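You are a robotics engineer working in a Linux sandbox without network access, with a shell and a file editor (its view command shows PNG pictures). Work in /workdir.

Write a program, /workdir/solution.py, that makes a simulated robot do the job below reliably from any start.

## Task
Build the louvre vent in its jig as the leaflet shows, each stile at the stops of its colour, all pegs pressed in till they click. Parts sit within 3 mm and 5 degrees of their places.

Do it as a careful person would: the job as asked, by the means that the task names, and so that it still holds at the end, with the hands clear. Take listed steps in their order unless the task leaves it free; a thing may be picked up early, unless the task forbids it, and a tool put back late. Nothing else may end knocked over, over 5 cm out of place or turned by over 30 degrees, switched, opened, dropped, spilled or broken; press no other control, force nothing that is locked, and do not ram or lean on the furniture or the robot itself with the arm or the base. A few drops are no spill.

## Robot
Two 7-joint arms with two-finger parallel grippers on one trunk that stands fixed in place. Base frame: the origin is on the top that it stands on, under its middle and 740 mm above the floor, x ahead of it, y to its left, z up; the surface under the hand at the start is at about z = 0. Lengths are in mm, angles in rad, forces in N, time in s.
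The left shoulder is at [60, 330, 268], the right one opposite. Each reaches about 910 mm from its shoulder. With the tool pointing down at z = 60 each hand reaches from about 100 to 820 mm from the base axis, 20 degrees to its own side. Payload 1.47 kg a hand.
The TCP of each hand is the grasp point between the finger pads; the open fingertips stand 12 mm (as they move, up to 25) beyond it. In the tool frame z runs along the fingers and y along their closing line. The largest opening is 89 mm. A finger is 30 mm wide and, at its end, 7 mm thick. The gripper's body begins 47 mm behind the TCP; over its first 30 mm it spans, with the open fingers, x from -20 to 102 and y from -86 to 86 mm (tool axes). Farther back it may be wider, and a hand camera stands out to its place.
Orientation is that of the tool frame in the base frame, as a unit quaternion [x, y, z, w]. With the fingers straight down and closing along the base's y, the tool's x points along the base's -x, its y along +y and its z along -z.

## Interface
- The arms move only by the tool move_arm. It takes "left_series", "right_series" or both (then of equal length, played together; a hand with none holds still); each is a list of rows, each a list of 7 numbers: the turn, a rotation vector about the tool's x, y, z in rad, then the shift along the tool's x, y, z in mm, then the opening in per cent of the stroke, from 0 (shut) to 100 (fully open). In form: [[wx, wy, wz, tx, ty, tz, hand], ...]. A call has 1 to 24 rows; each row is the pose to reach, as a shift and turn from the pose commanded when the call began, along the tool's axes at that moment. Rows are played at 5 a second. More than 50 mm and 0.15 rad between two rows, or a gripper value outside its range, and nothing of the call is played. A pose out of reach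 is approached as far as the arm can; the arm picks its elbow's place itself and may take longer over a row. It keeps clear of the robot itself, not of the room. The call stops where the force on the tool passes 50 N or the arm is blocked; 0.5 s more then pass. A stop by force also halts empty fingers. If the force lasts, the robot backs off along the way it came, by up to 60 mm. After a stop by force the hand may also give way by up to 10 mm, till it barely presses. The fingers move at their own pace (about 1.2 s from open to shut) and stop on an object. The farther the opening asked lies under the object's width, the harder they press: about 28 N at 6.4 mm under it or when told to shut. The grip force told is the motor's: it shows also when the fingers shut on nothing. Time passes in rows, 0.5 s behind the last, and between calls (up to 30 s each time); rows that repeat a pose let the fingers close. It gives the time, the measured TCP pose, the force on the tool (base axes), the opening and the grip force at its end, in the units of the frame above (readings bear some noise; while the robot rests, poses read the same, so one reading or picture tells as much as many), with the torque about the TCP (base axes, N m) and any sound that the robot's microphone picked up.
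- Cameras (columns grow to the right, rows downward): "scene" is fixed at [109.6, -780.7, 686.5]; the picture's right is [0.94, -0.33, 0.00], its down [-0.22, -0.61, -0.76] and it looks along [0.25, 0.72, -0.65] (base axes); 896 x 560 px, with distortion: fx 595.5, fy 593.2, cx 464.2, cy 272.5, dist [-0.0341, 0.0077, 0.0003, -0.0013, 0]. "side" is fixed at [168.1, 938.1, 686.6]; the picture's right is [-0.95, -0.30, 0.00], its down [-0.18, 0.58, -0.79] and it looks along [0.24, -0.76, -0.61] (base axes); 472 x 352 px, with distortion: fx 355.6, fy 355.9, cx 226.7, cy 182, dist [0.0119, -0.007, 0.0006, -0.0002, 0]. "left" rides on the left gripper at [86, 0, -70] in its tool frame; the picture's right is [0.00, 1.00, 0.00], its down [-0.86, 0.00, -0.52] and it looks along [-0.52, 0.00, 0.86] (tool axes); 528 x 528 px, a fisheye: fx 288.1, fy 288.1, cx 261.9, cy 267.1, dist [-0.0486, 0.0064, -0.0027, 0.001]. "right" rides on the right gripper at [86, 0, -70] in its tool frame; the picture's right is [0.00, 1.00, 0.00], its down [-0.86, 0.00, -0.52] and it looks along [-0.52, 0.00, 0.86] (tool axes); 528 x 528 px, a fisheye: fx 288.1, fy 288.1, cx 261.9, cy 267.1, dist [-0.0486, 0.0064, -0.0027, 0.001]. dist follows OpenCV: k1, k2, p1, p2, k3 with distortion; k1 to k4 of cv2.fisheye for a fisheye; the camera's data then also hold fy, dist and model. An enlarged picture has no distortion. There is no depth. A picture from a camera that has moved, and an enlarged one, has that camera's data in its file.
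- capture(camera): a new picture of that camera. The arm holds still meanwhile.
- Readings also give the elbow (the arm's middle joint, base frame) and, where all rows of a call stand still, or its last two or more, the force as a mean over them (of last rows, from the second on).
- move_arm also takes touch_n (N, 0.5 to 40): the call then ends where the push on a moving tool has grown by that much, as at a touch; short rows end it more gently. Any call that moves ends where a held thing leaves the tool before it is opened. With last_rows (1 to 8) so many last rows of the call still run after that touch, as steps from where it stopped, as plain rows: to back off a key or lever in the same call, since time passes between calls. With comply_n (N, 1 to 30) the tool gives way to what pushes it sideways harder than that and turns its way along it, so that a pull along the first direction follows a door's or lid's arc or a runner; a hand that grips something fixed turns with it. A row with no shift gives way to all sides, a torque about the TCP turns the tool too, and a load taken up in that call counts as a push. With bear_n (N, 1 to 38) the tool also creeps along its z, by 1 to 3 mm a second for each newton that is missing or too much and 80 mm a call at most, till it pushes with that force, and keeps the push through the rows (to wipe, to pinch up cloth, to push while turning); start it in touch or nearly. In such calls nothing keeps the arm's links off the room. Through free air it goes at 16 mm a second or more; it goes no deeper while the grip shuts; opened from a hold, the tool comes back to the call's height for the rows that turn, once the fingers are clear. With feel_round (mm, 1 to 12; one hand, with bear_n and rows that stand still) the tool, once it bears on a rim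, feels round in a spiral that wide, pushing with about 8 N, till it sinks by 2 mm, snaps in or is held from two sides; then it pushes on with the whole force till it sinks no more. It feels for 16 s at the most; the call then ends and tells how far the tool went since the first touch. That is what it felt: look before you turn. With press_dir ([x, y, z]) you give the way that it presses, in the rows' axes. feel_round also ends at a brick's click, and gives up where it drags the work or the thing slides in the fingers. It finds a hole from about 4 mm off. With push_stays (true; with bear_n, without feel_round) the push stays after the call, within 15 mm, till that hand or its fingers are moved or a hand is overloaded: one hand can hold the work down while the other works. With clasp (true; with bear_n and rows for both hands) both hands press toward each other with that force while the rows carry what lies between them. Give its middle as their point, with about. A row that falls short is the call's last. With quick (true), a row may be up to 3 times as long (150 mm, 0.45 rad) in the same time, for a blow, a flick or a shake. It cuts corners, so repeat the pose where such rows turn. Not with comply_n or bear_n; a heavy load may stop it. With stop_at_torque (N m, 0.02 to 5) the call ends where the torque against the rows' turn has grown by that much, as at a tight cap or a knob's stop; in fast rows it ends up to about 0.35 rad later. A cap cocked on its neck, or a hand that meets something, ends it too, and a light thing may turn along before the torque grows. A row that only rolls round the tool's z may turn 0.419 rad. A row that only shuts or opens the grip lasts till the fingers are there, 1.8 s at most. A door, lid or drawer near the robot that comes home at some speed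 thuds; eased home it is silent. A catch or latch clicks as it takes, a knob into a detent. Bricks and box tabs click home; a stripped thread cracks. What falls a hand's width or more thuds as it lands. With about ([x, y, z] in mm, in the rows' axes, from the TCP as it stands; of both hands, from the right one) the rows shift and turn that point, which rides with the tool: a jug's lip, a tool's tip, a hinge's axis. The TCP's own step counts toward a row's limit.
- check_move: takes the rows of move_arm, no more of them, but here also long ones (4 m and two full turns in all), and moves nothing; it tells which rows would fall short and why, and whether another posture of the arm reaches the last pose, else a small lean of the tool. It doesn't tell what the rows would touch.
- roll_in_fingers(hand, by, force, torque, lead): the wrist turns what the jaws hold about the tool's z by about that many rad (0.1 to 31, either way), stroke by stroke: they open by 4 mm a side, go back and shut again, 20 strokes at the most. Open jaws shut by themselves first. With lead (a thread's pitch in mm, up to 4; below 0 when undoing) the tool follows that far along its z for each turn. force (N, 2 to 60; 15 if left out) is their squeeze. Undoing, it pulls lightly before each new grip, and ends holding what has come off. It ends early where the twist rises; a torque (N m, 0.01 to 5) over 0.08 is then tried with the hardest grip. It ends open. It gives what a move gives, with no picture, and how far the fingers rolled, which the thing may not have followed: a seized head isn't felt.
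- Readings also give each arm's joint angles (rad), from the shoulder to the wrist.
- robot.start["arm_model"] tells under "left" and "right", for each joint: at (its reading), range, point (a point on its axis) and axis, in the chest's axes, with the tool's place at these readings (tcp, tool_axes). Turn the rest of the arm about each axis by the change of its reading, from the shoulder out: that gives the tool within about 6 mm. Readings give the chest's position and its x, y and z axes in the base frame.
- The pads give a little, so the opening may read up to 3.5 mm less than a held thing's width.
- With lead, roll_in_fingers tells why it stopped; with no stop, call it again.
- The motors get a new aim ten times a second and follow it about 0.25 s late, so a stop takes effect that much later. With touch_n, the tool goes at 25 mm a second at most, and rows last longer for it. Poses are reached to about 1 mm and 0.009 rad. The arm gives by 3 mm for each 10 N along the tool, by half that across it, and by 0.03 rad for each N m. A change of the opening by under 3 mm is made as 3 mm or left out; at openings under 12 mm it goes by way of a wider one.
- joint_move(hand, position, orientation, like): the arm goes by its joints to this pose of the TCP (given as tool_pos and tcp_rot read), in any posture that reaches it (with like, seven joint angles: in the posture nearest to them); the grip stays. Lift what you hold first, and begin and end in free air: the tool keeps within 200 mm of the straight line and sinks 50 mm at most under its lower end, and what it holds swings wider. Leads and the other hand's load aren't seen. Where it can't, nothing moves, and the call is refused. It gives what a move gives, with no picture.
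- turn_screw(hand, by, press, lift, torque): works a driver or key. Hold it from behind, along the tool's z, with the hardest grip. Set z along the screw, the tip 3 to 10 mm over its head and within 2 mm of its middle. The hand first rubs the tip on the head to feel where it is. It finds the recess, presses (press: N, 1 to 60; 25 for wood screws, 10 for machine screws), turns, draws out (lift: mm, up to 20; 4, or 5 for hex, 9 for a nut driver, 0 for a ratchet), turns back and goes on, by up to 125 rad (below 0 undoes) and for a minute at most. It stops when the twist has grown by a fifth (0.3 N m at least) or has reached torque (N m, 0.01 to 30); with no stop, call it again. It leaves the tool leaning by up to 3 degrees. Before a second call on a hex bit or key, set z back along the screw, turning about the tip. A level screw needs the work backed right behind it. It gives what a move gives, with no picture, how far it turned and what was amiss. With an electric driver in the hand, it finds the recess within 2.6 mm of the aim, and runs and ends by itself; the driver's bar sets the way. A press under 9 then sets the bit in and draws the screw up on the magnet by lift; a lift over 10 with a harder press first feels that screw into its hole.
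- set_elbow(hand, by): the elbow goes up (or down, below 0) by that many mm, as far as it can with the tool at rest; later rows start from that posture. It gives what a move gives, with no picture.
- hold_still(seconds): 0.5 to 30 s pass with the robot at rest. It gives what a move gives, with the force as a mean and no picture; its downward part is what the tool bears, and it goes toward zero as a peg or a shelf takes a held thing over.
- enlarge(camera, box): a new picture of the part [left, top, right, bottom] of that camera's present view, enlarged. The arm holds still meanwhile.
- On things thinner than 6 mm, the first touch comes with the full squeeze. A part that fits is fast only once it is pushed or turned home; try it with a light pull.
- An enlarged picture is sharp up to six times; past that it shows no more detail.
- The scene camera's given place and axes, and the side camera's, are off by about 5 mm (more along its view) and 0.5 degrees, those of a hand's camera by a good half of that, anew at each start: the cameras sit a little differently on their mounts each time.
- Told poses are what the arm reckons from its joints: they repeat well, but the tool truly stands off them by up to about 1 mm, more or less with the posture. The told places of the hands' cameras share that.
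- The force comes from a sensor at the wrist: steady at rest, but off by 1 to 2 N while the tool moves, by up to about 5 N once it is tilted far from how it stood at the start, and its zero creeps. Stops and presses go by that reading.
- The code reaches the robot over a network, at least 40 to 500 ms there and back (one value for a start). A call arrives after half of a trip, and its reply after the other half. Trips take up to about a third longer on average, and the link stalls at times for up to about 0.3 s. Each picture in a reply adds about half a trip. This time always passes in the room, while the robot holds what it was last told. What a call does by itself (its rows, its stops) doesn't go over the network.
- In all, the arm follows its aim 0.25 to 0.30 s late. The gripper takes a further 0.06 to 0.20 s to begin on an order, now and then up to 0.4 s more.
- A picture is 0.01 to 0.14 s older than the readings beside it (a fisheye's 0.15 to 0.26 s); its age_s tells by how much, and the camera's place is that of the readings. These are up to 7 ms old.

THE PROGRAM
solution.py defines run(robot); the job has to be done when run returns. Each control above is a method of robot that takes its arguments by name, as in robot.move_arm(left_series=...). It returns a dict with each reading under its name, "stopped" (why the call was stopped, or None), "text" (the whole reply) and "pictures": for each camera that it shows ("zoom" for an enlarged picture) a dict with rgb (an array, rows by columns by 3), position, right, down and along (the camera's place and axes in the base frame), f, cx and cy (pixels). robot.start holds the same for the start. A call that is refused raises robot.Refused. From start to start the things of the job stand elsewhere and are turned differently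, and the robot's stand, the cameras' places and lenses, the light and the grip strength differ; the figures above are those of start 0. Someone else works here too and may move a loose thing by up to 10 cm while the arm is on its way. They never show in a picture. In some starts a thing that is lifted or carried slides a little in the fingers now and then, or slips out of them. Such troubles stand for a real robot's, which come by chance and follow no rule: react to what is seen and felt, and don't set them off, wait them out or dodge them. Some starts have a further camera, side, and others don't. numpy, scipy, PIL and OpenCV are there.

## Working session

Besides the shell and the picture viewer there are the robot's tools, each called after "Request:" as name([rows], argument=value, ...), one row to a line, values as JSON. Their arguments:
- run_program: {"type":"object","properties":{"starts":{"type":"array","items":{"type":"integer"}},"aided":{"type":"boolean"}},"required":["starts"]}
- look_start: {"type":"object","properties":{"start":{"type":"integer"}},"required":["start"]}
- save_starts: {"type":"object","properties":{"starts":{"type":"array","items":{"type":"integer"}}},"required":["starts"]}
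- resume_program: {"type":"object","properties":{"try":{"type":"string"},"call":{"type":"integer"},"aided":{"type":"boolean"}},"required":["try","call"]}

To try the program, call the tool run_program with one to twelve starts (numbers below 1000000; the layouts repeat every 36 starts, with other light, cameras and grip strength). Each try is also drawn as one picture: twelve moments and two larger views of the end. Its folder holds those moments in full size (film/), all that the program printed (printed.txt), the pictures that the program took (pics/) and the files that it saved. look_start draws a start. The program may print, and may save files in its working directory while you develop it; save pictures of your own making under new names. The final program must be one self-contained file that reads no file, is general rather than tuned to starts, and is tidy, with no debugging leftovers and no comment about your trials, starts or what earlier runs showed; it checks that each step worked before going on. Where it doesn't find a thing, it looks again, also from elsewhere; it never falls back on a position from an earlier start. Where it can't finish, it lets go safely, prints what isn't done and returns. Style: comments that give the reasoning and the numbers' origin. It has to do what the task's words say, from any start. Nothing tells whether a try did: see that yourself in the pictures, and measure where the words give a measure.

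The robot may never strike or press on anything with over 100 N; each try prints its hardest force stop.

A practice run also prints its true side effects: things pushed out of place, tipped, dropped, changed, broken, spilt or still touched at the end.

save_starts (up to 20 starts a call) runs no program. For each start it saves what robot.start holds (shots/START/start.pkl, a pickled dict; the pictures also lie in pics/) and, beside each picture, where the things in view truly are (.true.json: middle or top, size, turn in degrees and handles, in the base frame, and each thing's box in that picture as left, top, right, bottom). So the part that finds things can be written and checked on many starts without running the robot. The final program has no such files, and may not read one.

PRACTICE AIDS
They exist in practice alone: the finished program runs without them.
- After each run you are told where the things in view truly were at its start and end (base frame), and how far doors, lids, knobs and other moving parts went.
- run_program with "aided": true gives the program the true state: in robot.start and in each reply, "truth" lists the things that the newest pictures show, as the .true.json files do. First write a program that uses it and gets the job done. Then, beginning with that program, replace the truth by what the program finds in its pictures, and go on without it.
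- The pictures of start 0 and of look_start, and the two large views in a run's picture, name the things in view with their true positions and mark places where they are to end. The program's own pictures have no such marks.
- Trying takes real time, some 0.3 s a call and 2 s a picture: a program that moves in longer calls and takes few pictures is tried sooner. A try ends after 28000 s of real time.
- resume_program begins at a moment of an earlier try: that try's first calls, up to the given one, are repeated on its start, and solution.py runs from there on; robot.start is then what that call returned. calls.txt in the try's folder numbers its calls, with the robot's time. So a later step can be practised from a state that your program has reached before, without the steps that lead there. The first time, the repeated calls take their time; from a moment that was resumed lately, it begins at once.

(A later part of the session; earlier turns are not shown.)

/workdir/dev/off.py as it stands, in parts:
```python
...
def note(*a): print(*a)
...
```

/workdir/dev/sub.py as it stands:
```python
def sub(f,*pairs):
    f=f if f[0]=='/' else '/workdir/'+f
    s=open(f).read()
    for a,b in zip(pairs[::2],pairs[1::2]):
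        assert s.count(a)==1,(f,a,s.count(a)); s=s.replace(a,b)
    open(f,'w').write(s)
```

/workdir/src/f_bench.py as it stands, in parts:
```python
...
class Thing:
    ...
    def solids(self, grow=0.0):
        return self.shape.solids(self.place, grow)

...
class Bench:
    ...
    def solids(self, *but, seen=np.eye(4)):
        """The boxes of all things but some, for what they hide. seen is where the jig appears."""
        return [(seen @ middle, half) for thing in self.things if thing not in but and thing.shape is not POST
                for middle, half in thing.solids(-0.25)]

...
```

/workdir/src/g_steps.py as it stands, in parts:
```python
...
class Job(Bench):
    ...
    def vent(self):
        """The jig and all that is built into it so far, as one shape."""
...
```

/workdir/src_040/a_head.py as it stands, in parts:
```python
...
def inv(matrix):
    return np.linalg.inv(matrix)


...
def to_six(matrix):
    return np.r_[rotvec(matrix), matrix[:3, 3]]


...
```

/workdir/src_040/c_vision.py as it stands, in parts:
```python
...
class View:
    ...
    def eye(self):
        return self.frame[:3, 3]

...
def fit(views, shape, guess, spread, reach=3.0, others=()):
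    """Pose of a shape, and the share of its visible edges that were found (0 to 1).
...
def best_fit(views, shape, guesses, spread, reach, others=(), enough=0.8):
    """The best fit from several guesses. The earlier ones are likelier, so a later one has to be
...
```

```bash
cd /workdir && head -430 src/g_steps.py
```

```text
# ---------------------------------------------------------------------------------------------
# Grips: the tool's pose in a thing's frame. The fingers always close along the thing's y.
# ---------------------------------------------------------------------------------------------

# With sink, the hand feels that much further down, for what the peg lies on.
Grip = namedtuple("Grip", "tool width opening cost sink", defaults=[0])
SLAT_ASIDE = 50.0       # a slat's end is as pale as lit wood, so it is looked at this far out, over the bench
SHALLOW = 37.5          # a slat held by its width is let go this short, or a finger would meet the next slat


def fingers_at(point, yaw, lean, width):
    """The tool that closes square to yaw, leans toward yaw, and has its fingertips' lowest edge
    level with the point. Both ways round: with the camera behind and in front."""
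    ends = shift(*point) @ turn(EZ, yaw) @ shift(z=15 * abs(np.sin(lean))) @ turn(EY, lean)
    return [ends @ flip @ DOWN @ shift(z=-fingertip(width)) for flip in (np.eye(4), HALF_TURN)]


def bar_grips(shape, face, depths=(1,)):
    """Onto one face of a long part and across it: by its middle, or off it and leaning where room
    is short. depths are shares of the depth that the fingertips should have below that face."""
    top = pose(shape.middle, np.array([EX, np.cross(face, EX), face]).T)
    _, width, height = np.ptp(apply(inv(top), shape.body(1e4)), axis=0)
    # That depth, the play round the part when the fingers open, and how far from its middle it can be held.
    depth, play, furthest = {RED_STILE: (22, 14, 60), BLUE_STILE: (22, 14, 60), RAIL: (13, 14, 45),
                             BEAD: (10.2, 14, 75), SLAT: (20, 8.5, 40)}[shape]
    if face[2] < 0.5:       # so little that the lower finger clears the bench when the part is tipped
        depth, play, furthest = (6.4, 12, 66) if shape is SLAT and face[1] else (9, 14, furthest)
    back = 12 * (width < 10)        # so that the camera looks along a slat's top edge, not at its end face
    grips = []
    for along, lean, spare, share in itertools.product(np.linspace(-furthest, furthest, 5), (0, -0.25, 0.25), (play, 5), depths):
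        cost = abs(along) / 30 + abs(lean) * 8 + 3 * (spare < play) + 6 * (1 - share)
        grips += [Grip(top @ tool @ shift(-back), width, width + spare, cost)
                  for tool in fingers_at((along, 0, height / 2 - share * depth), 0, lean, width)]
    return grips


def standing_grips(peg):
    """From above, by the top of a peg that stands in a hole."""
    level = peg.shape.length - 11
    return [Grip(tool, peg.shape.width, peg.shape.width + 10, abs(lean) * 8)
            for yaw, lean in itertools.product(np.arange(6) * np.pi / 6, (0, -0.25, 0.25))
            for tool in fingers_at((0, 0, level), yaw, lean, peg.shape.width)]


def free_length(grip, gap):
    """How deep a held peg can go into its hole before a finger lands beside it."""
    return apply(grip, finger_corners(gap))[:, 2].min()


def lying_grips(peg):
    """Across a lying peg and leaning toward its top, so that a leaning hand can stand it up.
    The fingertips' edge crosses its axis 10 mm from its top; the rest is free to go in."""
    point, axis = apply(peg.place, (peg.shape.length - 10) * EZ), peg.place[:3, 2]
    yaw, level, width = np.arctan2(axis[1], axis[0]), peg.shape.lowest(peg.place) + 1.5, peg.shape.width
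    grips = []
    for lean, spare in itertools.product((0.97, 0.85, 0.72, 0.6), (10, 5)):
        # The fingertips' lowest corner is at level, and the crossing that far up along their edge.
        up = min((point[2] - level) / np.sin(lean), 30)
        middle = flat(*point[:2], level, yaw) @ shift((up - 15) * np.cos(lean))
        tool = inv(peg.place) @ fingers_at(middle[:3, 3], yaw, lean, width)[0]
        short = max(0, PEG_DEPTH[peg.shape] - 9 - free_length(tool, width))     # of the hole's tight part
        grips.append(Grip(tool, width, width + spare, abs(0.85 - lean) * 4 + (spare < 10) + short))
    return grips


def fitting_grips(thing):
    """The grips with which a part can go into its seat."""
    if isinstance(thing.shape, Peg):
        return standing_grips(thing) if thing.standing else lying_grips(thing)
    for face in thing.faces[:1]:
        if thing.shape is SLAT:     # held by its edge, its end toward the camera has to stay in the picture
            return [grip._replace(cost=grip.cost + 4 * (face[2] and abs(apply(grip.tool, CAMERA_AT)[0]) > 80))
                    for grip in bar_grips(SLAT, face) if face[1] or inv(grip.tool)[0, 3] < 35]
        if face[2] > 0:
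            return bar_grips(thing.shape, face)
    return []


def rescue_grips(thing):
    """Grips that only move a lying peg. It may touch a wall; then the very edges of the pads
    have to do: across its thick end, across its shaft alone, or on its two ends. Under
    something tall the hand leans, or it rolls round the peg until one finger is at the bench."""
    peg, level = thing.shape, thing.shape.lowest(thing.place) + 1.2
    bearing, heights = np.arctan2(*thing.place[1::-1, 2]), np.linspace(0, peg.length, 40)
    holds = [(peg.length - 7 + along, 0, 0, peg.width, abs(along) / 8) for along in (0, -12, 12)]
    holds += [(along, 0, 0, 2 * peg.profile[1, 1], 2) for along in (16, 8, 0, -5)]
    holds += [(peg.length / 2, aside, np.pi / 2, peg.length, 4 + abs(aside) / 8) for aside in (0, -9, 9, -13, 13)]
    slants = [(0, 0), (-0.3, 0), (0.3, 0), (-0.55, 0), (0.55, 0), (0, -0.3), (0, 0.3)]
    grips = []
    for (along, aside, across, width, cost), (lean, roll), (askew, spare, extra) in itertools.product(
            holds, slants, ((0, 10, 0), (0, 5, 1), (0.45, 11, 3), (-0.45, 11, 3))):
        if across and (askew or roll or lean and peg is BUTTON_PEG):
            continue        # pads that come askew turn a peg by its sides, but squeeze it out by its ends
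        point = flat(*apply(thing.place, along * EZ), bearing + across + askew) @ shift(aside) @ turn(EX, roll)
        tools = [point @ tool for tool in fingers_at((0, 0, 0), 0, lean, width)]
        drop = (apply(tools[0], finger_corners(width + spare * bool(roll)))[:, 2].min() - level) / np.cos(roll)
        tools = [inv(thing.place) @ pose(-drop * point[:3, 2]) @ tool for tool in tools]
        sides = np.outer(np.interp(heights, *peg.profile.T), unit(np.cross(EZ, tools[0][:3, 2])))
        x, y, z = apply(inv(tools[0]), np.vstack([np.outer(heights, EZ) + a * sides for a in (-1, 1)])).T
        between = y[(np.abs(x) < 14) & (z < fingertip(width) - 1)]      # of its outline, as the hand comes to it
        if (len(between) > 7 and width - 1.5 < np.ptp(between) < width + spare - 2
                and distances(apply(inv(tools[0]), peg.skin), hand_boxes(width + spare)).min() > 1):
            grips += [Grip(tool, width, width + spare, cost + extra + 4 * abs(lean) + 8 * abs(roll), 2) for tool in tools]
    return grips


def bearing_grips(thing, way):
    """The shut fingertips on top of a thing, to draw it this way. They bear with their lowest edge,
    since a slanting face would push it off. On a button they rather take the shaft: its head may tumble."""
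    shape, axis = thing.shape, thing.place[:3, :3] @ thing.shape.axis
    spots, turns, rolls = [(along, thing.top - thing.middle[2], k) for k, along in enumerate((0, -35, 35))], (0,), (0,)
    if isinstance(shape, Peg):
        spots = [(along, np.interp(shape.length / 2 + along, *shape.profile.T), cost) for along, cost in ((0, 0), (10, 3))]
        turns = (0, np.pi / 2)
        if abs(unit(way) @ axis) < 0.5:     # only to roll a peg may they bear on its flank
            rolls = (0, -0.3, 0.3, -0.55, 0.55)
    grips = []
    for (along, top, cost), across, roll, lean, flip in itertools.product(
            spots, turns, rolls, (0, -0.25, 0.25, -0.5, 0.5), (np.eye(4), HALF_TURN)):
        edge = flat(*thing.middle + along * axis, np.arctan2(axis[1], axis[0])) @ turn(EX, roll) @ shift(z=top) @ turn(EY, lean)
        tool = edge @ shift(-np.copysign(7 if across else 15, lean)) @ turn(EZ, across) @ flip @ DOWN @ shift(z=-fingertip(0))
        if (apply(tool, finger_corners(0))[:, 2].min() > shape.lowest(thing.place) + 2.5
                and distances(apply(inv(tool) @ thing.place, shape.skin), hand_boxes(1)).min() > -1):
            grips.append(Grip(inv(thing.place) @ tool, 0, 0, cost + 6 * abs(lean) + 8 * abs(roll)))
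    return grips


def plainest(grips):
    return [grip for grip in grips if grip.cost == min(other.cost for other in grips)]


def face_of(tool):
    """The face of a long part that a grip comes onto."""
    k = 1 + np.abs(tool[1:3, 2]).argmax()
    return -np.eye(3)[k] * np.sign(tool[k, 2])


def pressing_grips(peg):
    """The shut fingertips on a peg's top."""
    return [Grip(tool @ shift(z=15 * abs(np.tan(lean))), 0, 0, abs(lean) * 16)
            for yaw, lean in itertools.product(np.arange(6) * np.pi / 6, (0, -0.2, 0.2, -0.28, 0.28))
            for tool in fingers_at((0, 0, peg.shape.length), yaw, lean, 0)]


def squared(measured, planned):
    """The grip once the pads have shut: they centre a thing and turn it parallel to themselves."""
    closing = planned[:3, 1]
    position = measured[:3, 3] + closing * (closing @ (planned[:3, 3] - measured[:3, 3]))
    return pose(position) @ turn(np.cross(measured[:3, 1], closing)) @ pose(rotation=measured[:3, :3])


def turns_of(shape, seat):
    """All the poses in which a part fills its seat."""
    count = 12 if isinstance(shape, Peg) else 2 if shape.symmetric else 1
    poses = [seat @ turn(EZ, 2 * np.pi * k / count) for k in range(count)]
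    return poses + [place @ turn(EY, np.pi) for place in poses if shape is SLAT]


def swung(place, step):
    """A bead's pose, and the same swung about either of its holes."""
    return [place] + [place @ shift(x) @ turn(EZ, k * step) @ shift(-x) for k in (1, -1, 2, -2) for x in (-BUTTON_Y, BUTTON_Y)]


def tipped(shape, place, face):
    """The pose in which to let go of a thing that is held by this face, so that it comes to rest at place.

    If that face has to end at the side, the thing is stood on its far lower edge, just past its
    balance, and topples.
    """
    face = place[:3, :3] @ face
    if isinstance(shape, Peg) or face[2] > 0.5:
        return place
    corners = apply(place, shape.body(1e4))
    pivot = corners[np.argmin(corners @ (face + EZ))]
    lever = apply(place, shape.middle) - pivot
    angle = min(np.arctan2(lever @ face, lever[2]) - 0.15, 0.8)
    return pose(pivot) @ turn(np.cross(face, EZ), angle) @ pose(-pivot) @ place


class Job(Bench):
    def __init__(self, robot):
        super().__init__(robot)
        self.lost = []              # things that went missing, each with the poses it may be in
        self.seat = np.eye(4)       # where the part of the present step is to go
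        self.choice = None          # the arm and the grip that were last planned,
        self.failed = Counter()     # and how often each such choice has failed in the present step
        self.dead_ends = []         # places from which no hand could bring the present part to its seat

    # ----- Taking

    def awkward(self, arm, tool, gap, thing):
        strain = arm.strain(tool)
        room = self.room(tool, gap, thing) if strain < np.inf else 0
        return strain + max(0, 5 - room) if room > 0.5 else np.inf

    def seat_for(self, arm, thing, grip, width, seats):
        """Of the seats, the one that this arm serves best with this grip; None if there is none.
        Where they are not mere turns of one seat, they come in the order of their merit."""
        costs = [self.awkward(arm, seat @ grip, width + 6, thing) + k / (100 if apart(seat, seats[0]) < 1 else 8)
                 for k, seat in enumerate(seats)]
        for k in np.argsort(costs)[:3]:
            tool = seats[k] @ grip
            hover = shift(z=15) @ tool @ shift(SLAT_ASIDE * (thing.shape is SLAT), 0, -70)
            if costs[k] < np.inf and arm.reaches([hover, shift(z=-6) @ tool]):
                return seats[k]
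        return None

    def plan(self, thing, grips, seats, relay=False):
        """An arm, a grip with which it can take the thing, and one of the seats that it can
        then bring it to. None if there are none."""
        arms = self.both if relay else self.arms
        for arm in arms:
            if arm.wound:       # or it would seem to reach less than it can
                self.freshen(arm)
        options = []
        for arm, (k, grip) in itertools.product(arms, enumerate(grips)):
            failures = 3 * self.failed[arm, k] + sum(n for (other, _), n in self.failed.items() if other is arm)
            cost = grip.cost + failures + (arm is not self.active) + 2 * (arm not in self.arms)
            bound = cost + arm.strain(thing.place @ grip.tool) + min(arm.strain(seat @ grip.tool) for seat in seats)
            options.append((bound, len(options), cost, arm, k))
        # Room is slow to reckon, so it is added only for options that could still be the best.
        checked = []
        for bound, order, cost, arm, k in sorted(options) + [(np.inf, 0, 0, None, 0)]:
            while checked and min(checked)[0] <= bound:
                checked.sort()
                self.choice = best_arm, best = checked.pop(0)[2:]
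                self.use(best_arm)
                tool = thing.place @ grips[best].tool
                if best_arm.reaches([tool @ shift(z=-70), tool]):
                    seat = self.seat_for(best_arm, thing, grips[best].tool, grips[best].width, seats)
                    if seat is not None:
                        return best_arm, grips[best], seat
            if bound == np.inf:
                return None
            cost += self.awkward(arm, thing.place @ grips[k].tool, grips[k].opening, thing)
            if cost < np.inf:
                cost += min(self.awkward(arm, seat @ grips[k].tool, grips[k].width + 6, thing) for seat in seats)
            if cost < np.inf:
                checked.append((cost, order, arm, k))

    def lose(self, thing, *hints):
        """Forget where a thing is. It will be looked for before the next part is taken."""
        rises = (-14, -4) if isinstance(thing.shape, Peg) else range(0, 41, 8) if thing.shape is SLAT else (0, 8)
        self.things.remove(thing)
        self.lost.append((thing, [*hints, *(self.seat @ shift(z=rise) for rise in rises)]))

    def find_lost(self):
        while self.lost:
            self.find_again(*self.lost.pop())

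    def approach(self, thing, arm, grip):
        """Go to 70 mm before a thing, and measure it from there."""
        note("take", to_six(grip.tool), grip[1:])
        self.travel(arm, thing.place @ grip.tool @ shift(z=-70), grip.opening)
        if not self.confirm(arm, thing, 1.5 if thing.shape is BUTTON_PEG else 4.0, widely=True):
            self.lose(thing)
            raise Gone(f"the {thing.shape.name} is not where it was seen")

    def grasp(self, thing, arm, grip):
        """Feel the way down round a thing, look again and grip."""
        self.approach(thing, arm, grip)
        name, tool = thing.shape.name, thing.place @ grip.tool
        arm.move(tool @ shift(z=-45), *[tool @ shift(z=grip.sink)] * 2, touch_n=4 if grip.sink else 6)
        if apart(arm.tool, tool) > 2.5 + grip.sink / 2 or not self.confirm(arm, thing, 1.0, least=0.3):
            arm.move(tool @ shift(z=-70))
            self.lose(thing, thing.place)
            raise Trouble(f"the {name} did not come between the fingers")
        arm.set_gap(0)
        if not grip.width - 4.5 < arm.gap < grip.width + 2:
            arm.set_gap(grip.opening)
            arm.move(tool @ shift(z=-70))
            self.lose(thing, thing.place)
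            raise Trouble(f"the {name} was not gripped")
        arm.load, arm.width, arm.taken_from, thing.views = thing, arm.gap, thing.place, []
        arm.grip = squared(inv(thing.place) @ arm.tool, grip.tool)

    def take(self, thing, arm, grip):
        self.grasp(thing, arm, grip)
        in_slot = thing.shape is SLAT and grip.width < 10
        arm.move(pose((50 * thing.place[:3, 2]) if in_slot else 35 * EZ) @ arm.aimed, stride=12)

    def fetch(self, shape, seat):
        """Take a loose part. Returns the arm, and the seat turned as suits that arm."""
        self.seat = seat
        self.find_lost()
        for height in (300, 220):
            if all(thing.views for thing in self.all(shape, False)):        # none, or only fallen ones
                self.survey([shape], (0, 0), height, 16)
        loose = sorted(self.all(shape, False), key=lambda thing: (not thing.views, apart(thing.place, seat)))
        if not loose:
            raise Stuck(f"no {shape.name} was found")
        for thing in loose:
            if shape is SLAT and thing.place[2, 2] < 0:     # it is the same upside down
                thing.place = thing.place @ turn(EY, np.pi)
            for moved in (False, True):
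                shallow = shape is SLAT and not any(face[2] for face in thing.faces[:1])
                choice = self.plan(thing, fitting_grips(thing), turns_of(shape, seat @ shift(z=SHALLOW * shallow)))
                if choice:
                    self.take(thing, *choice[:2])
                    return choice[0], choice[2]
                self.dead_ends.append(thing.middle)
                if moved or not self.move_clear(thing):
                    break
        for thing in loose:
            self.drag_clear(thing)
        raise Trouble(f"no hand can bring the {shape.name} to its place")

    # ----- Laying things aside

    def free_places(self, thing, taken, face):
        """Places on the bare bench where the thing can lie, and from which it can go to its seat,
        the best first. A peg stays as it lay; a long part turns by a quarter at most."""
        shape, rest = thing.shape, np.eye(4)
        if isinstance(shape, Peg):
            propped = abs(taken[2, 2]) > 0.25       # more than a button peg slants on the bare bench
            rest = turn(np.cross(taken[:3, 2], taken[:3, 2] * (1, 1, 0)) * propped) @ pose(rotation=taken[:3, :3])
        elif shape is SLAT or face[2] < 0:
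            rest = turn(EX, np.pi / 2 * (face[1] or 1))
        rest = shift(*-apply(rest, shape.middle)[:2], -shape.lowest(rest)) @ rest
        grips = plainest(fitting_grips(Thing(shape, rest)) or bar_grips(shape, upward(rest)))
        holds = grips if isinstance(shape, Peg) else plainest(bar_grips(shape, face))       # to lay it down with
        others = [one for other in self.things if other is not thing for one in other.solids()]
        others += [(pose(end), np.zeros(3)) for end in self.dead_ends]
        spots = np.array([flat(x, y, 0, yaw) @ rest for x, y, yaw in itertools.product(
            range(-200, 121, 40), range(-440, 441, 20), np.arange(8) * np.pi / 4)])
        outlines = np.array([apply(spot, shape.body(20)) for spot in spots])
        clear = np.minimum(distances(outlines.reshape(-1, 3), others).reshape(len(spots), -1).min(1), 45)
        seats, options, places = turns_of(shape, self.seat), [], []
        seating = [(min(10, *(self.awkward(arm, seat @ grip.tool, grip.width + 6, thing) for seat in seats)), arm, grip)
                   for arm, grip in itertools.product(self.arms, grips)]
        for place, margin in zip(spots[clear > 8], clear[clear > 8]):
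            costs = [cost + arm.strain(place @ grip.tool) for cost, arm, grip in seating]
            cost = min(costs) + apart(place, thing.place) / 100 - margin / 10
            options.append((cost, len(options), place, seating[np.argmin(costs)][2]))
        for cost, _, place, grip in sorted(options):
            if (cost < np.inf and sum((place[1, 3] > 0) == (other[1, 3] > 0) for other in places) < 12      # some for each arm
                    and sum(apart(place, other) < 30 for other in places) < 5
                    and any(self.awkward(arm, tipped(shape, place, face) @ hold.tool, hold.width + 7, thing) < 8
                            for arm, hold in itertools.product(self.both, holds))
                    and self.room(place @ grip.tool, grip.opening, thing) > 8):
                places.append(place)
        return places

    def let_go(self, arm):
        thing = arm.load
        thing.place = arm.tool @ inv(arm.grip)
        arm.load = None
        arm.set_gap(arm.width + 7)
        arm.move(arm.aimed @ shift(z=-25), stride=12)

    def lay_down(self, arm, place, hover=35):
        """Set the load down by touch, so that it comes to rest at place."""
        thing, release = arm.load, tipped(arm.load.shape, place, face_of(arm.grip))
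        self.travel(arm, shift(z=hover) @ release @ arm.grip)
        arm.move(shift(z=-2) @ release @ arm.grip, stride=5, touch_n=5)
        self.let_go(arm)
        thing.place = place
        if release is not place:
            self.lose(thing)        # where it toppled to has to be seen

    def move_clear(self, thing):
        """Lay a thing somewhere better, if no hand can grip it as its seat needs. False if that fails too."""
        shape = thing.shape
        if isinstance(shape, Peg):
            holds = [] if thing.standing else [(EZ, rescue_grips(thing))]
        else:
            holds = [(face, bar_grips(shape, face, (1, 0.65, 0.4))) for face in thing.faces]
        for face, grips in holds:
            places = self.free_places(thing, thing.place, face)
            releases = [tipped(shape, place, face) for place in places]
            choice = places and self.plan(thing, grips, releases, relay=True)
            if choice:
                arm, grip, release = choice
                self.take(thing, arm, grip)
                self.lay_down(arm, next(place for place, other in zip(places, releases) if other is release))
                if thing not in self.things:
                    raise Gone(f"the {shape.name} had to be turned over")
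                return True
        return False

    def ways_out(self, thing):
        """Straight ways over the bench that make room for a hand round a thing, the best first.
        A peg only follows along its axis; across it, it soon rolls out from under the fingertips."""
        axis, body = thing.place[:3, :3] @ thing.shape.axis, apply(thing.place, thing.shape.body(8.0))
        across = unit(np.cross(axis, EZ))
        reach = np.abs((body - thing.middle) @ across).max() + 4
        fingers = [(thing.middle + a * axis + b * across) * (1, 1, 0) + 3 * EZ for a in (-15, 0, 15) for b in (-reach, reach)]
        wrist = thing.middle + np.outer(range(150, 301, 25), EZ)
        light = [other for other in self.things if not other.fixed or other.shape is RACK]
        solids, fast = self.solids(thing), self.solids(*light)

        def free(way, boxes):
            sunk = [(distances(body + part * way, boxes) < -1.5).sum() for part in np.linspace(0, 1, 12)]
            return max(sunk) <= sunk[0] + 1

        ways = []
        for sixteenths, far in itertools.product(range(16), (18, 28, 45, 70, 100, 140, 180)):
            if isinstance(thing.shape, Peg) and sixteenths % 8 != 4 and (sixteenths % 8 or far > 18):
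                continue
            heading = apply(turn(EZ, sixteenths * np.pi / 8), across)
            way = far * heading
            if any(np.linalg.norm(thing.middle + way - end) < 10 for end in self.dead_ends):
                continue
            if free(way, fast) and free(way - 14 * heading, solids):        # it may nudge light things
                room = min(distances(fingers + way, solids).min(), distances(wrist + way, solids).min() - 45,
                           self.back - 60 - (thing.middle + way)[0], 15)
                ways.append((far / 20 - room, len(ways), way))
        return [way for _, _, way in sorted(ways)]

    def drag_clear(self, thing):
        """Where no grip fits round a thing, the shut fingertips bear on it and draw it into the open."""
        for way in self.ways_out(thing)[:6] if abs(thing.place[2, :3] @ thing.shape.axis) < 0.6 else ():
            choice = self.plan(thing, bearing_grips(thing, way), [pose(way) @ thing.place], relay=True)
            if choice:
                arm, grip, _ = choice
                self.approach(thing, arm, grip)
                tool = thing.place @ grip.tool
                if not arm.move(tool @ shift(z=-20), shift(z=-6) @ tool, stride=8, touch_n=3):
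                    arm.move(arm.aimed, pose(way) @ arm.aimed, stride=np.linalg.norm(way) / 20, bear_n=4)
                    thing.place = pose(way) @ thing.place
                note("drag", way, to_six(inv(tool) @ arm.tool), arm.force)
                arm.move(arm.aimed @ shift(z=-50), stride=12)
                self.lose(thing)
                raise Gone(f"the {thing.shape.name} had to be drawn into the open")

    def unload(self):
        """Get the hands empty after a trouble."""
        for arm in self.both:
            thing = arm.load
```

```bash
cd /workdir && tail -n +431 src/g_steps.py
```

```text
            if thing and arm.gap < arm.width - 3:
                thing.place, arm.load = arm.tool @ inv(arm.grip), None
                self.lose(thing, arm.taken_from)
                arm.move(arm.aimed @ shift(z=-40), stride=12)
            elif thing and isinstance(thing.shape, Peg) and arm.taken_from[2, 2] > 0.9:
                self.lay_down(arm, arm.taken_from)      # back into its hole: on the bench it would roll
            elif thing:
                arm.move(shift(z=50) @ arm.aimed)
                places = self.free_places(thing, arm.taken_from, face_of(arm.grip))
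                releases = [tipped(thing.shape, place, face_of(arm.grip)) for place in places]
                release = self.seat_for(arm, thing, arm.grip, arm.width, releases)
                if release is None:
                    raise Stuck(f"there is no room to lay the {thing.shape.name} down")
                self.lay_down(arm, next(place for place, other in zip(places, releases) if other is release), 60)

    # ----- Putting

    def vent(self):
        """The jig and all that is built into it so far, as one shape."""
        vent = Shape("vent")
        for thing in self.things:
            if thing.fixed and thing.shape not in (POST, LEAFLET, RACK):
                vent.add(apply(thing.place, thing.shape.points), thing.shape.tangents @ thing.place[:3, :3].T)
                vent.boxes += thing.solids()
        return vent

    def sight(self, view, others):
        """Where the vent appears in this view. The arm's own errors change with its posture."""
        seen, share = fit([view], self.vent(), np.eye(4), [0.003, 0.003, 0.004, 1.2, 1.2, 1.2], 2.5, others)
        note("sight", share, to_six(seen))
        return seen

    def hold_over(self, arm, hover, holder=None, doubt=False):
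        """Hold the load at hover, and see how it sits in the fingers and where the vent is."""
        thing = arm.load
        self.travel(arm, hover @ arm.grip @ shift(SLAT_ASIDE * (thing.shape is SLAT)))
        thing.place = arm.tool @ inv(arm.grip)
        # A peg is seen enlarged, together with the wood round its hole.
        view = arm.look(apply(thing.place, lattice(box(-14, 14, -14, 14, -10, thing.shape.length + 6), 1e4)) if holder else None)
        # Between the pads a thing can slide, and swivel about their closing line.
        spread = in_axes_of(inv(arm.grip), (0.01, 0.06, 0.003), (3, 0.7, 2))
        slips = [shift(x, 0, z) for x, z in ((0, 0), (5, 0), (-5, 0), (0, 4), (0, -4), (0, 8), (10, 0), (-10, 0))]
        slips += [turn(EY, angle) for angle in (0.1, -0.1, 0.2, -0.2)]
        guesses = [arm.tool @ slip @ inv(arm.grip) for slip in slips]
        edge_on = thing.shape is SLAT and arm.width < 20
        if edge_on:     # only a slide lengthwise would show, and that faintly; its weight does not pull it that way
            spread = np.array([0.01, 0, 0.003, 3 if doubt else 0.1, 0.4, 0.3])
            guesses = [thing.place @ shift(x) for x in ((0, 4, -4, 8, -8) if doubt else (0,))]
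        place, share = best_fit([view], thing.shape, guesses, spread, 3.0, enough=0.7)
        note("held", share, to_six(inv(thing.place) @ place))
        if share < (0.3 if edge_on else 0.4 if isinstance(thing.shape, Peg) else 0.5):
            show(view, [thing], "held")
            raise Trouble(f"the {thing.shape.name} is not in the fingers as it was")
        thing.place, arm.grip = place, inv(place) @ arm.tool
        seen = self.sight(view, thing.solids(0.5))
        if holder:
            guesses = swung(seen @ holder.place, 0.028) if holder.shape is BEAD else [seen @ holder.place]
            place, share = best_fit([view], holder.shape, guesses, [0.001, 0.001, 0.01, 1, 1, 0.2], 1.5,
                                    thing.solids(0.5) + self.solids(holder, thing, seen=seen), enough=0.62)
            note("holder", share, to_six(inv(seen @ holder.place) @ place))
            seen = place @ inv(holder.place)
        show(view, [thing, Thing(self.vent(), seen)], "held")
        return seen

    def inspect(self, arm, thing, seat):
        """Measure a part that was let go, against the vent. Returns how far it is off its seat.
        Slats are as pale as the wood round them, so fewer of their edges show."""
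        # The camera is moved off the plane of a slat, to see one of its faces.
        self.travel(arm, shift(z=45 * (thing.shape is SLAT)) @ arm.aimed @ shift(z=-35), FULL_GAP)
        view, shape = arm.look(), thing.shape
        seen = self.sight(view, thing.solids(0.5))
        place, share = fit([view], shape, seen @ seat, [0.02, 0.02, 0.02, 2, 2, 2], 3.0, self.solids(thing, seen=seen))
        show(view, [Thing(shape, place), Thing(self.vent(), seen)], "inspect")
        thing.place = inv(seen) @ place
        note("inspect", shape.name, share, to_six(inv(seat) @ thing.place), thing.off(seat))
        return thing.off(seat) if share > (0.33 if shape is SLAT else 0.55) else np.inf

    def lay_in(self, shape, seat, hover, *way):
        """Bring a long part into its seat. hover is the pose in which it is looked at, and way are
        its poses as it goes in, all in the seat's frame."""
        arm, goal = self.fetch(shape, seat)
        thing, spin = arm.load, inv(seat) @ goal
        for _ in range(3):
            into = self.hold_over(arm, seat @ hover @ spin) @ seat
            held = spin @ arm.grip
            arm.move(into @ hover @ held, into @ way[0] @ held)
            arm.move(*[into @ step @ held for step in way], stride=4, touch_n=14)
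            note("in", to_six(inv(into) @ arm.tool @ inv(held)), arm.force)
            if (inv(into) @ arm.tool @ inv(held))[2, 3] < 6.5:      # past all chamfers, it drops the rest of the way
                break
            arm.move(into @ shift(z=hover[2, 3]) @ held, stride=8)
        else:
            raise Trouble(f"the {shape.name} does not go into its seat")
        self.let_go(arm)
        if self.inspect(arm, thing, goal) > 3.2:
            self.lose(thing)
            raise Gone(f"the {shape.name} is not fully in its seat")
        thing.fixed = True

    def put_stile(self, shape, side):
        """The stops' chamfers lead it in."""
        self.lay_in(shape, flat(STILE_X * side, 0, PLATE, -np.pi / 2), shift(z=22), shift(z=14), shift(z=-2.5))

    def put_slat(self, k):
        """A slat has 1 mm of play each way, no more than the arm's own errors.

        So it goes in tipped: one end into its groove's mouth, along to that groove's floor, then
        the other end. A groove's lower wall reaches 9 mm further out than its upper one, and there
        the slat is let down onto that wall. It then slides under the upper wall's sharp lip by its
        own weight. If it were pushed down, friction at one end could wedge it like a drawer.
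        """
        stiles = self.all(RED_STILE) + self.all(BLUE_STILE)
        ends = [apply(stile.place, (k * GROOVE_PITCH + GROOVE_MOUTH, 0, 40)) for stile in stiles]
        mouth = pose((ends[0] + ends[1]) / 2) @ turn(EZ, np.arctan2(*(ends[1] - ends[0])[1::-1]))
        seat = mouth @ turn(EX, np.pi / 4) @ shift(z=22 - GROOVE_LENGTH)
        arm, goal = self.fetch(SLAT, seat)
        slat, spin = arm.load, pose(rotation=(inv(seat) @ goal)[:3, :3])

        def follow(steps, **how):
            """Steps are along the slat, off the groove's middle, out of the seat, and a tip."""
            return arm.move(*[into @ shift(x, y, z) @ turn(EY, tip) @ held for x, y, z, tip in steps], **how)

        for tries in range(3):
            short = 46.5 + tries        # the upper lip is met at 45 mm from the seat, and that may be what stopped it
            entry = [(-1.5, 2.3, 50.5, 0.05), (1.5, 2.3, 50.5, 0.05), (1.5, 2.3, short, 0), (0.3, 2.3, short, 0)]
            if arm.width < 20:      # half way to the next mouths, with its lowest edge at the stiles' tops
                self.feel_depth(arm, mouth @ shift(y=GROOVE_PITCH / 2) @ turn(EX, np.pi / 4) @ shift(0, 3.7, 21.7) @ spin)
            into = self.hold_over(arm, seat @ shift(-1.5, 2.3, 68) @ spin, doubt=tries > 0) @ seat
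            held = spin @ arm.grip
            follow([(-1.5, 2.3, 68, 0), (-1.5, 2.3, 61, 0.05)])
            # In the mouths it hangs free. An end that stands on a stile pushes back with 3 N and more.
            hanging = arm.force
            entered = follow(np.repeat(entry, 2, axis=0), stride=4, touch_n=14) and np.linalg.norm(arm.force - hanging) < 2.7
            note("in", to_six(inv(into) @ arm.tool @ inv(held)), arm.force, entered)
            if entered and (arm.width < 20 or follow([(0, -2, 46.5, 0)] * 3 + [(0, -2, 41, 0), (0, -0.5, SHALLOW, 0)],
                                                     stride=4, touch_n=20)):
                break
            follow([(0, 2.3, 68, 0)], stride=8)
        else:
            raise Trouble("the slat does not go into its grooves")
        if arm.width < 20:
            # Opened by twice 2.3 mm, the lower pad lines up with the lower wall, and bears the slat.
            arm.load = None
            arm.set_gap(12.6)
            arm.move(into @ shift(0.3, 2.3, 18) @ held, stride=4, touch_n=6)
            arm.move(into @ shift(0.3, 1, 46) @ held, opening=15, stride=12)
        else:
            self.let_go(arm)
        slat.place = seat
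        arm = self.push_home(slat)
        if self.inspect(arm, slat, seat) > 8:       # what was felt may have been something else
            self.lose(slat)
            self.find_lost()
            slat = next((slat for slat in self.all(SLAT, False) if apart(slat.place, seat) < 9
                         and abs(slat.place[:3, 1] @ seat[:3, 1]) > 0.98), None)
            if slat is None:
                raise Gone("the slat is not in its grooves")
        slat.place, slat.fixed, slat.views = seat, True, []     # the grooves place it better than a picture does

    def feel_depth(self, arm, place):
        """A slat slides in the fingers, and the camera cannot tell how deep. So it is stood on both
        stiles, which also levels it. It slants by 45 degrees there."""
        tool = place @ arm.grip
        self.travel(arm, shift(z=16) @ tool)
        for force in (10, 18):
            touched = not arm.move(shift(z=-12) @ tool, stride=2.5, touch_n=force)
            rise = arm.tool[2, 3] - tool[2, 3]
            note("depth", rise * 2 ** 0.5, touched, arm.force)
            arm.move(shift(z=rise + 12) @ tool, stride=6)
            if rise < 2.5:      # or it may still stand on one end only
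                break
        if not touched:
            raise Trouble("the slat is not in the fingers as it was")
        arm.grip = shift(z=rise * 2 ** 0.5) @ arm.grip

    def push_home(self, slat):
        """Feel for a slat's upper edge with the shut fingertips, and push it home if it hangs.
        Returns the arm that did so."""
        grips = [Grip(tool, 0, 0, 0) for tool in fingers_at((0, 0, 22), 0, 0, 0)]
        choice = self.plan(slat, grips, [slat.place])
        if choice:
            arm, home = choice[0], slat.place @ choice[1].tool
            self.travel(arm, home @ shift(z=-55))       # beyond it, even if it has not slid down at all
            arm.set_gap(0)
            touched = not arm.move(home @ shift(z=5), stride=5, touch_n=3)
            note("touch", to_six(inv(home) @ arm.tool), arm.force)
            if touched and (inv(home) @ arm.tool)[2, 3] < -3:
                arm.move(home @ shift(z=5), stride=3, touch_n=10)
                note("push", to_six(inv(home) @ arm.tool), arm.force)
            short = -(inv(home) @ arm.tool)[2, 3]
            arm.move(home @ shift(z=-35), stride=12)
        if not choice or not touched or short > 3:
            self.lose(slat)
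            raise Gone("the slat is not fully in its grooves")
        return arm

    def put_rail(self, side):
        """Tipped, so that one shoulder drops between the stiles and then guides the other."""
        out = 1.5 * side
        way = [shift(x, y * out, z) @ turn(EY, tip) for x, y, z, tip in (
            (-4, 1, 40, 0.08), (-4, 1, 32, 0.08), (-4, 1, 21, 0.08), (2, 1, 21, 0.08), (2, 1, 16, 0.02),
            (1, 0.5, 10, 0), (0, 0, 4, 0), (0, 0, -2.5, 0))]
        self.lay_in(RAIL, shift(0, RAIL_Y * side, PLATE), *way)

    def put_bead(self, stile):
        self.lay_in(BEAD, stile.place @ shift(z=40), shift(z=10), shift(z=5), shift(z=-1.5))

    def bead_on(self, stile):
        """A bead can move until both its pegs are in, and pegs that snap home shake it. So it is
        measured from above before each of them, and laid again if it has strayed before the first."""
        self.seat = seat = flat(*stile.place[:2, 3], FRAME_TOP, yaw_of(stile.place))
        for bead in [bead for bead in self.all(BEAD, True) if apart(bead.place, seat) < 40]:
            arm = self.look_over(seat[:3, 3], 260)
            if arm is None:
                return bead
            view = arm.look(apply(seat, BEAD.body(1e4) * 1.3))
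            seen = self.sight(view, bead.solids(4))
            place, share = best_fit([view], BEAD, swung(seen @ seat, 0.04), [0, 0, 0.02, 2, 2, 0], 2.0,
                                    self.solids(bead, seen=seen), enough=0.65)
            note("bead", share, to_six(inv(seen @ seat) @ place), to_six(inv(seat) @ bead.place))
            show(view, [Thing(BEAD, place), Thing(self.vent(), seen)], "bead")
            if share > 0.5:
                bead.place = inv(seen) @ place
            if (share > 0.5 and bead.off(seat) < 4) or any(bead.holds(peg) for peg in self.all(BUTTON_PEG)):
                return bead
            self.lose(bead)
        self.put_bead(stile)
        return min(self.all(BEAD, True), key=lambda bead: apart(bead.place, seat))

    def put_peg(self, shape, stile, mouth):
        """Push a peg through its holder and into the tight part of the stile's hole, which lies
        straight under mouth. Let go any higher, it would rattle there and might jump out."""
        holder = self.bead_on(stile) if shape is BUTTON_PEG else min(self.all(RAIL), key=lambda rail: apart(rail.place, mouth))
        arm, turned = self.fetch(shape, mouth @ shift(z=-10))
        peg, clicks = arm.load, arm.clicks
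        upper = min((pose(hole, turned[:3, :3]) for hole in apply(holder.place, holder.shape.holes)),
                    key=lambda hole: apart(hole, mouth))

        def sunk():
            return -(inv(hole) @ arm.tool @ inv(arm.grip))[2, 3]

        def dab(spot, height, stride):
            """Rubbed over the wood, the tip would swivel in the fingers. So it only comes straight down."""
            arm.move(pose((*spot[:2, 3], height), spot[:3, :3]) @ arm.grip)
            arm.move(spot @ shift(z=-min(free + 1, PEG_DEPTH[shape] - 6)) @ arm.grip, stride=stride, touch_n=6)
            note("in", free, to_six(inv(hole) @ arm.tool @ inv(arm.grip)), arm.force, (spot - hole)[:3, 3])

        def feel_for(level, limit, offsets):
            """Try round about while the tip stands at this level. Returns the hole as it was felt:
            the camera errs along its line of sight, and the wood's true height tells how far."""
            error, felt = np.inf, hole
            for offset in offsets:
                if level - 5 < sunk() < limit:
                    error = min(error, sunk() - level)
                    felt = pose(offset + error * ray / -ray[2]) @ hole
                    arm.move(shift(z=2.5) @ arm.tool)
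                    dab(felt, hole[2, 3] - sunk(), 1.5)
            return felt

        for again in range(3):
            hole = self.hold_over(arm, upper @ shift(z=8), holder) @ upper
            if not again:       # a search may drag the holder along, but the stile's hole stays
                lower = (hole + mouth - upper)[:3, 3]
            below = (lower - hole[:3, 3]) * (1, 1, 0)
            ray, free = hole[:3, 3] - apply(arm.tool, CAMERA_AT), free_length(arm.grip, arm.gap)
            enough = min(PEG_THROUGH[shape] + 2, free - 1.5)
            # The tip's bevel finds a hole from 1.3 to 1.7 mm off. So the first try lies between the
            # two holes, and the others lie about that far apart.
            ring = [np.zeros(3)] + [apply(turn(EZ, k * np.pi / 3), 1.8 * unit(ray * (1, 1, 0))) for k in (0, 3, 1, 4, 2, 5)]
            swing = [far * holder.place[:3, 1] for far in (0, 1.8, -1.8, 3.6, -3.6)]
            pinned = shape is BUTTON_PEG and any(holder.holds(other) for other in self.all(shape, True))
            dab(pose(unit(below) * min(0.7, np.linalg.norm(below) / 2)) @ hole, hole[2, 3] + 3, 3)
            hole = feel_for(0, 5, ring)
            # The last try brings the holder back to where it lay.
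            feel_for(PEG_THROUGH[shape], enough, [below + offset for offset in (swing if pinned else ring)] + ring[:1])
            if sunk() >= enough:
                break
            arm.move(shift(z=8 + sunk()) @ arm.tool, stride=8)
        else:
            raise Trouble(f"the {shape.name} does not go into its hole")
        depth = sunk()
        arm.move(arm.tool)      # takes the push off
        self.let_go(arm)
        peg.place = turned @ shift(z=10 - depth)
        peg.fixed, peg.clicked = True, arm.clicks > clicks
        show(self.look_at(arm, peg), [peg], "freed")

    def ease_in(self, peg):
        """Take a peg whose tip stands beside the lower hole, and feel round for that hole."""
        choice = self.plan(peg, standing_grips(peg), [peg.place])
        if choice is None:
            raise Trouble(f"no hand can grip the {peg.shape.name}")
        arm, grip, _ = choice
        self.grasp(peg, arm, grip)
        start, clicks = arm.tool, arm.clicks
        arm.move(*[arm.aimed] * 3, bear_n=12, feel_round=3)
        note("eased", to_six(inv(start) @ arm.tool), arm.force, arm.clicks - clicks)
        self.let_go(arm)
        peg.clicked = arm.clicks > clicks

    def press_peg(self, shape, stile, mouth):
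        """Press a peg with the shut fingertips until it clicks."""
        seat, self.seat = mouth @ shift(z=-PEG_DEPTH[shape]), mouth @ shift(z=-10)
        peg = next((peg for peg in self.all(shape, True) if apart(peg.place, seat) < 30), None)
        if peg and self.failed.total() % 3 == 2 and peg.place[2, 3] - seat[2, 3] > 12:
            peg.fixed = False       # easing has not brought it into the tight part: it is put anew
        if not (peg and peg.fixed):
            self.put_peg(shape, stile, mouth)
            peg = min(self.all(shape, True), key=lambda peg: apart(peg.place, seat))
        elif self.failed:
            self.ease_in(peg)
        if peg.clicked:
            return
        choice = self.plan(peg, pressing_grips(peg), [seat])
        if choice is None:
            raise Trouble(f"no hand can press the {shape.name}")
        arm, grip, _ = choice
        home = shift(z=seat[2, 3] - peg.place[2, 3]) @ peg.place @ grip.tool
        clicks = arm.clicks
        self.travel(arm, shift(z=26) @ home, 0)
        arm.move(shift(z=-3) @ home, stride=5, touch_n=3)
        note("touch", to_six(inv(home) @ arm.tool), arm.force)
        proud = arm.tool[2, 3] - home[2, 3]
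        for force in (22, 30, 38):      # in steps: the more is missing, the harder the peg comes home
            # A peg that stands beside the stile's hole is 14 mm proud or more. A push would only throw it out.
            if arm.clicks == clicks and -2 < proud < 13.6 + self.failed.total() / 3:
                arm.move(*[arm.aimed] * 10, bear_n=force, comply_n=1)
                note("press", to_six(inv(home) @ arm.tool), arm.force, arm.clicks - clicks)
                proud = arm.tool[2, 3] - home[2, 3]
        arm.move(shift(z=28) @ home)
        peg.place, peg.clicked = shift(z=max(proud, 0) + seat[2, 3] - peg.place[2, 3]) @ peg.place, arm.clicks > clicks
        if proud < -2 and not peg.clicked:
            self.lose(peg)
            raise Gone(f"the {shape.name} is not in its hole")
        if not peg.clicked:
            raise Trouble(f"the {shape.name} did not click")

    # ----- The job

    def attempt(self, name, step):
        """Try a step until it works. What has failed is shunned in the next try."""
        self.failed.clear()
        self.dead_ends.clear()
        fresh = True
        for _ in range(10):
            try:
                self.unload()
                for arm in self.arms:
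                    if arm.wound or not fresh:
                        self.freshen(arm)
                fresh = True
                return step()
            except Gone as trouble:
                print(f"{name}: {trouble}")
            except (Trouble, self.both[0].robot.Refused) as trouble:
                print(f"{name}: {trouble}")
                self.failed[self.choice or (None, 0)] += 1
                fresh = self.failed.total() % 2
        raise Stuck("it failed ten times")

    def find_parts(self):
        """All of the kit, before any of it is touched: each part is also in the way of the others."""
        self.survey([RED_STILE, BLUE_STILE, RAIL], (0, -300), 380, 6)
        self.survey([SLAT, BLOCK, BEAD], (-40, 330), 360, 6)
        slats = self.all(SLAT)
        if slats:       # they stand in one row, 120 mm long; what lies far from it only looks like a slat
            row = max(([other for other in slats if apart(other.place, slat.place) < 135] for slat in slats), key=len)
            self.things = [thing for thing in self.things if thing.shape not in (RACK, SLAT)] + row
            self.things.append(Thing(RACK, flat(*np.mean([slat.middle[:2] for slat in row], 0), 0, yaw_of(row[0].place)), True))
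        self.search_block()
        self.survey([BUTTON_PEG], self.all(BLOCK)[0].middle if self.all(BLOCK) else (0, 300), 300, 5)

    def steps(self):
        """The leaflet's steps in their order, each with its name."""
        yield "find the jig", self.find_jig
        yield "calibrate the cameras", self.calibrate_arms
        yield "find the leaflet", self.find_leaflet
        yield "find the parts", self.find_parts
        yield "red stile", lambda: self.put_stile(RED_STILE, -1)
        yield "blue stile", lambda: self.put_stile(BLUE_STILE, 1)
        for k in range(-2, 3):
            yield f"slat {k + 3}", functools.partial(self.put_slat, k)
        for side in (-1, 1):
            yield "rail", functools.partial(self.put_rail, side)
        stiles = self.all(RED_STILE) + self.all(BLUE_STILE)
        for step, x, stile in itertools.product((self.put_peg, self.press_peg), (RAIL_Y, -RAIL_Y), stiles):
            yield "corner peg", functools.partial(step, CORNER_PEG, stile, pose(apply(stile.place, (x, 0, 40))))
        for stile in stiles:
            yield "cover bead", functools.partial(self.put_bead, stile)
        # A button peg holds by its last millimetres only, so each is pressed before the next is fetched.
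        for stile, x, step in itertools.product(stiles, (-BUTTON_Y, BUTTON_Y), (self.put_peg, self.press_peg)):
            yield "button peg", functools.partial(step, BUTTON_PEG, stile, pose(apply(stile.place, (x, 0, 52))))

    def finish(self):
        """Leave nothing in the fingers, and take the hands out of the way."""
        failures = (Trouble, Stuck, self.both[0].robot.Refused)
        with contextlib.suppress(*failures):
            self.unload()
        for arm in self.both:
            with contextlib.suppress(*failures):
                if arm.load:        # no free place was found for it: it is set down where it is
                    arm.move(shift(z=-arm.tool[2, 3]) @ arm.aimed, stride=5, touch_n=4)
                    self.let_go(arm)
            arm.load = None
            with contextlib.suppress(*failures):
                self.park(arm)
```

```bash
cd /workdir && python3 - <<'E'
import sys; sys.path.insert(0,'dev')
from sub import sub
sub('src/g_steps.py',
'''        seen, share = fit([view], self.vent(), np.eye(4), [0.003, 0.003, 0.004, 1.2, 1.2, 1.2], 2.5, others)
        note("sight", share, to_six(seen))
        return seen
''','''        return fit([view], self.vent(), np.eye(4), [0.003, 0.003, 0.004, 1.2, 1.2, 1.2], 2.5, others)[0]
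''',
'''            place, share = best_fit([view], holder.shape, guesses, [0.001, 0.001, 0.01, 1, 1, 0.2], 1.5,
                                    thing.solids(0.5) + self.solids(holder, thing, seen=seen), enough=0.62)
            note("holder", share, to_six(inv(seen @ holder.place) @ place))
''','''            place, _ = best_fit([view], holder.shape, guesses, [0.001, 0.001, 0.01, 1, 1, 0.2], 1.5,
                                thing.solids(0.5) + self.solids(holder, thing, seen=seen), enough=0.62)
            note("holder", _, to_six(inv(seen @ holder.place) @ place))
''',
'''        start, clicks = arm.tool, arm.clicks
''','''        clicks = arm.clicks
''',
'''note("eased", to_six(inv(start) @ arm.tool), arm.force''','''note("eased", arm.force''')
E
python3 build.py final; awk 'length>120{print FILENAME":"FNR": "length": "$0}' src/*.py | grep -v '^[^ ]* [0-9]*: *\(note\|show\)(' | cut -c1-200
```

```text
src/b0_shape.py:333: 121:     boxes += [box(-22, 22, -reach, reach, -77, -46), box(38, 104, -23, 23, -122, -45), box(-68, -39, -26, 26, -150, -78)]
src/e_arm.py:181: 128:         if abs(unit(np.cross(EZ, wrist)) @ unit(elbow - unit(wrist) * (unit(wrist) @ elbow))) > (0.25 if self.hemmed else 0.35):
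src/f_bench.py:64: 121:     return Rest(shift(z=half_height) @ turn(EX, quarters * np.pi / 2) @ shift(z=-shape.middle[2]), 2 * half_height, 0.58)
src/f_bench.py:141: 123:             heights = [next((z for z in range(25, 200, 15) if self.room(shift(z=z) @ tool, arm.gap, arm.load, load) >= 20),
src/f_bench.py:296: 123:             tools = [self.view_pose(arm, PLATE * EZ + np.r_[out * unit(-arm.shoulder[:2]), 0], 270, outward + twist, slant)
src/f_bench.py:323: 122:             errors = [to_six(inv(origin) @ camera @ mount @ jig) / ([0.002] * 3 + [0.4] * 3) for camera, jig in sightings]
src/f_bench.py:351: 122:             return [thing.place @ shift(x, y) for x, y in ((0, 0), (0, 3.5), (0, -3.5), (6, 0), (-6, 0), (0, 7), (0, -7))]
src/f_bench.py:363: 121:                 for aside in (0, 1.3, -1.3, 2.6, -2.6) for swing in (0, 0.08, -0.08) for place in finds] or [thing.place]
src/f_bench.py:381: 125:                 and ((distances(skin, thing.solids()) < -depth).mean() > 0.03 or distances(core, thing.solids()).min() < -1)]
src/f_bench.py:402: 128:                 if share > (0.42 if small else rest.share) and looks > 0.25 and in_sight > 0.85 and thing.middle[0] < self.back:
src/f_bench.py:459: 121:         along, across = (np.abs(np.einsum("ikc,ic->ik", ways, axis)) for axis in (tangents, tangents[:, ::-1] * (1, -1)))
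src/f_bench.py:478: 125:                 rough.append((self.own_share(view, thing, known[-1]) + self.colour_mark(view, thing) / 3, len(rough), thing))
src/f_bench.py:482: 124:             if len(tried) == 8 or any(np.linalg.norm(corners[:, None] - other, axis=2).min(1).max() < 5 for other in tried):
src/f_bench.py:502: 122:         plan = Plan(view, thing.middle, thing.shape.radius + 40, thing.top, 1.25 if isinstance(thing.shape, Peg) else 2.0)
src/f_bench.py:504: 122:         return plan.looks_like(thing.shape, thing.place, min if thing.standing and not thing.shape.symmetric else np.mean)
src/f_bench.py:527: 136:             block.place = max((self.measure(view, Thing(BLOCK, block.place @ spin), 4.0, but=block) for spin in (np.eye(4), HALF_TURN)),
src/g_steps.py:31: 129:     for along, lean, spare, share in itertools.product(np.linspace(-furthest, furthest, 5), (0, -0.25, 0.25), (play, 5), depths):
src/g_steps.py:104: 122:             grips += [Grip(tool, width, width + spare, cost + extra + 4 * abs(lean) + 8 * abs(roll), 2) for tool in tools]
src/g_steps.py:114: 123:         spots = [(along, np.interp(shape.length / 2 + along, *shape.profile.T), cost) for along, cost in ((0, 0), (10, 3))]
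src/g_steps.py:121: 128:         edge = flat(*thing.middle + along * axis, np.arctan2(axis[1], axis[0])) @ turn(EX, roll) @ shift(z=top) @ turn(EY, lean)
src/g_steps.py:122: 126:         tool = edge @ shift(-np.copysign(7 if across else 15, lean)) @ turn(EZ, across) @ flip @ DOWN @ shift(z=-fingertip(0))
src/g_steps.py:162: 127:     return [place] + [place @ shift(x) @ turn(EZ, k * step) @ shift(-x) for k in (1, -1, 2, -2) for x in (-BUTTON_Y, BUTTON_Y)]
src/g_steps.py:337: 127:             if (cost < np.inf and sum((place[1, 3] > 0) == (other[1, 3] > 0) for other in places) < 12      # some for each arm
src/g_steps.py:388: 126:         fingers = [(thing.middle + a * axis + b * across) * (1, 1, 0) + 3 * EZ for a in (-15, 0, 15) for b in (-reach, reach)]
src/g_steps.py:467: 129:         view = arm.look(apply(thing.place, lattice(box(-14, 14, -14, 14, -10, thing.shape.length + 6), 1e4)) if holder else None)
src/g_steps.py:555: 122:                 self.feel_depth(arm, mouth @ shift(y=GROOVE_PITCH / 2) @ turn(EX, np.pi / 4) @ shift(0, 3.7, 21.7) @ spin)
src/g_steps.py:561: 125:             entered = follow(np.repeat(entry, 2, axis=0), stride=4, touch_n=14) and np.linalg.norm(arm.force - hanging) < 2.7
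src/g_steps.py:661: 127:         holder = self.bead_on(stile) if shape is BUTTON_PEG else min(self.all(RAIL), key=lambda rail: apart(rail.place, mouth))
src/g_steps.py:697: 124:             ring = [np.zeros(3)] + [apply(turn(EZ, k * np.pi / 3), 1.8 * unit(ray * (1, 1, 0))) for k in (0, 3, 1, 4, 2, 5)]
src/g_steps.py:797: 128:             self.things.append(Thing(RACK, flat(*np.mean([slat.middle[:2] for slat in row], 0), 0, yaw_of(row[0].place)), True))
```

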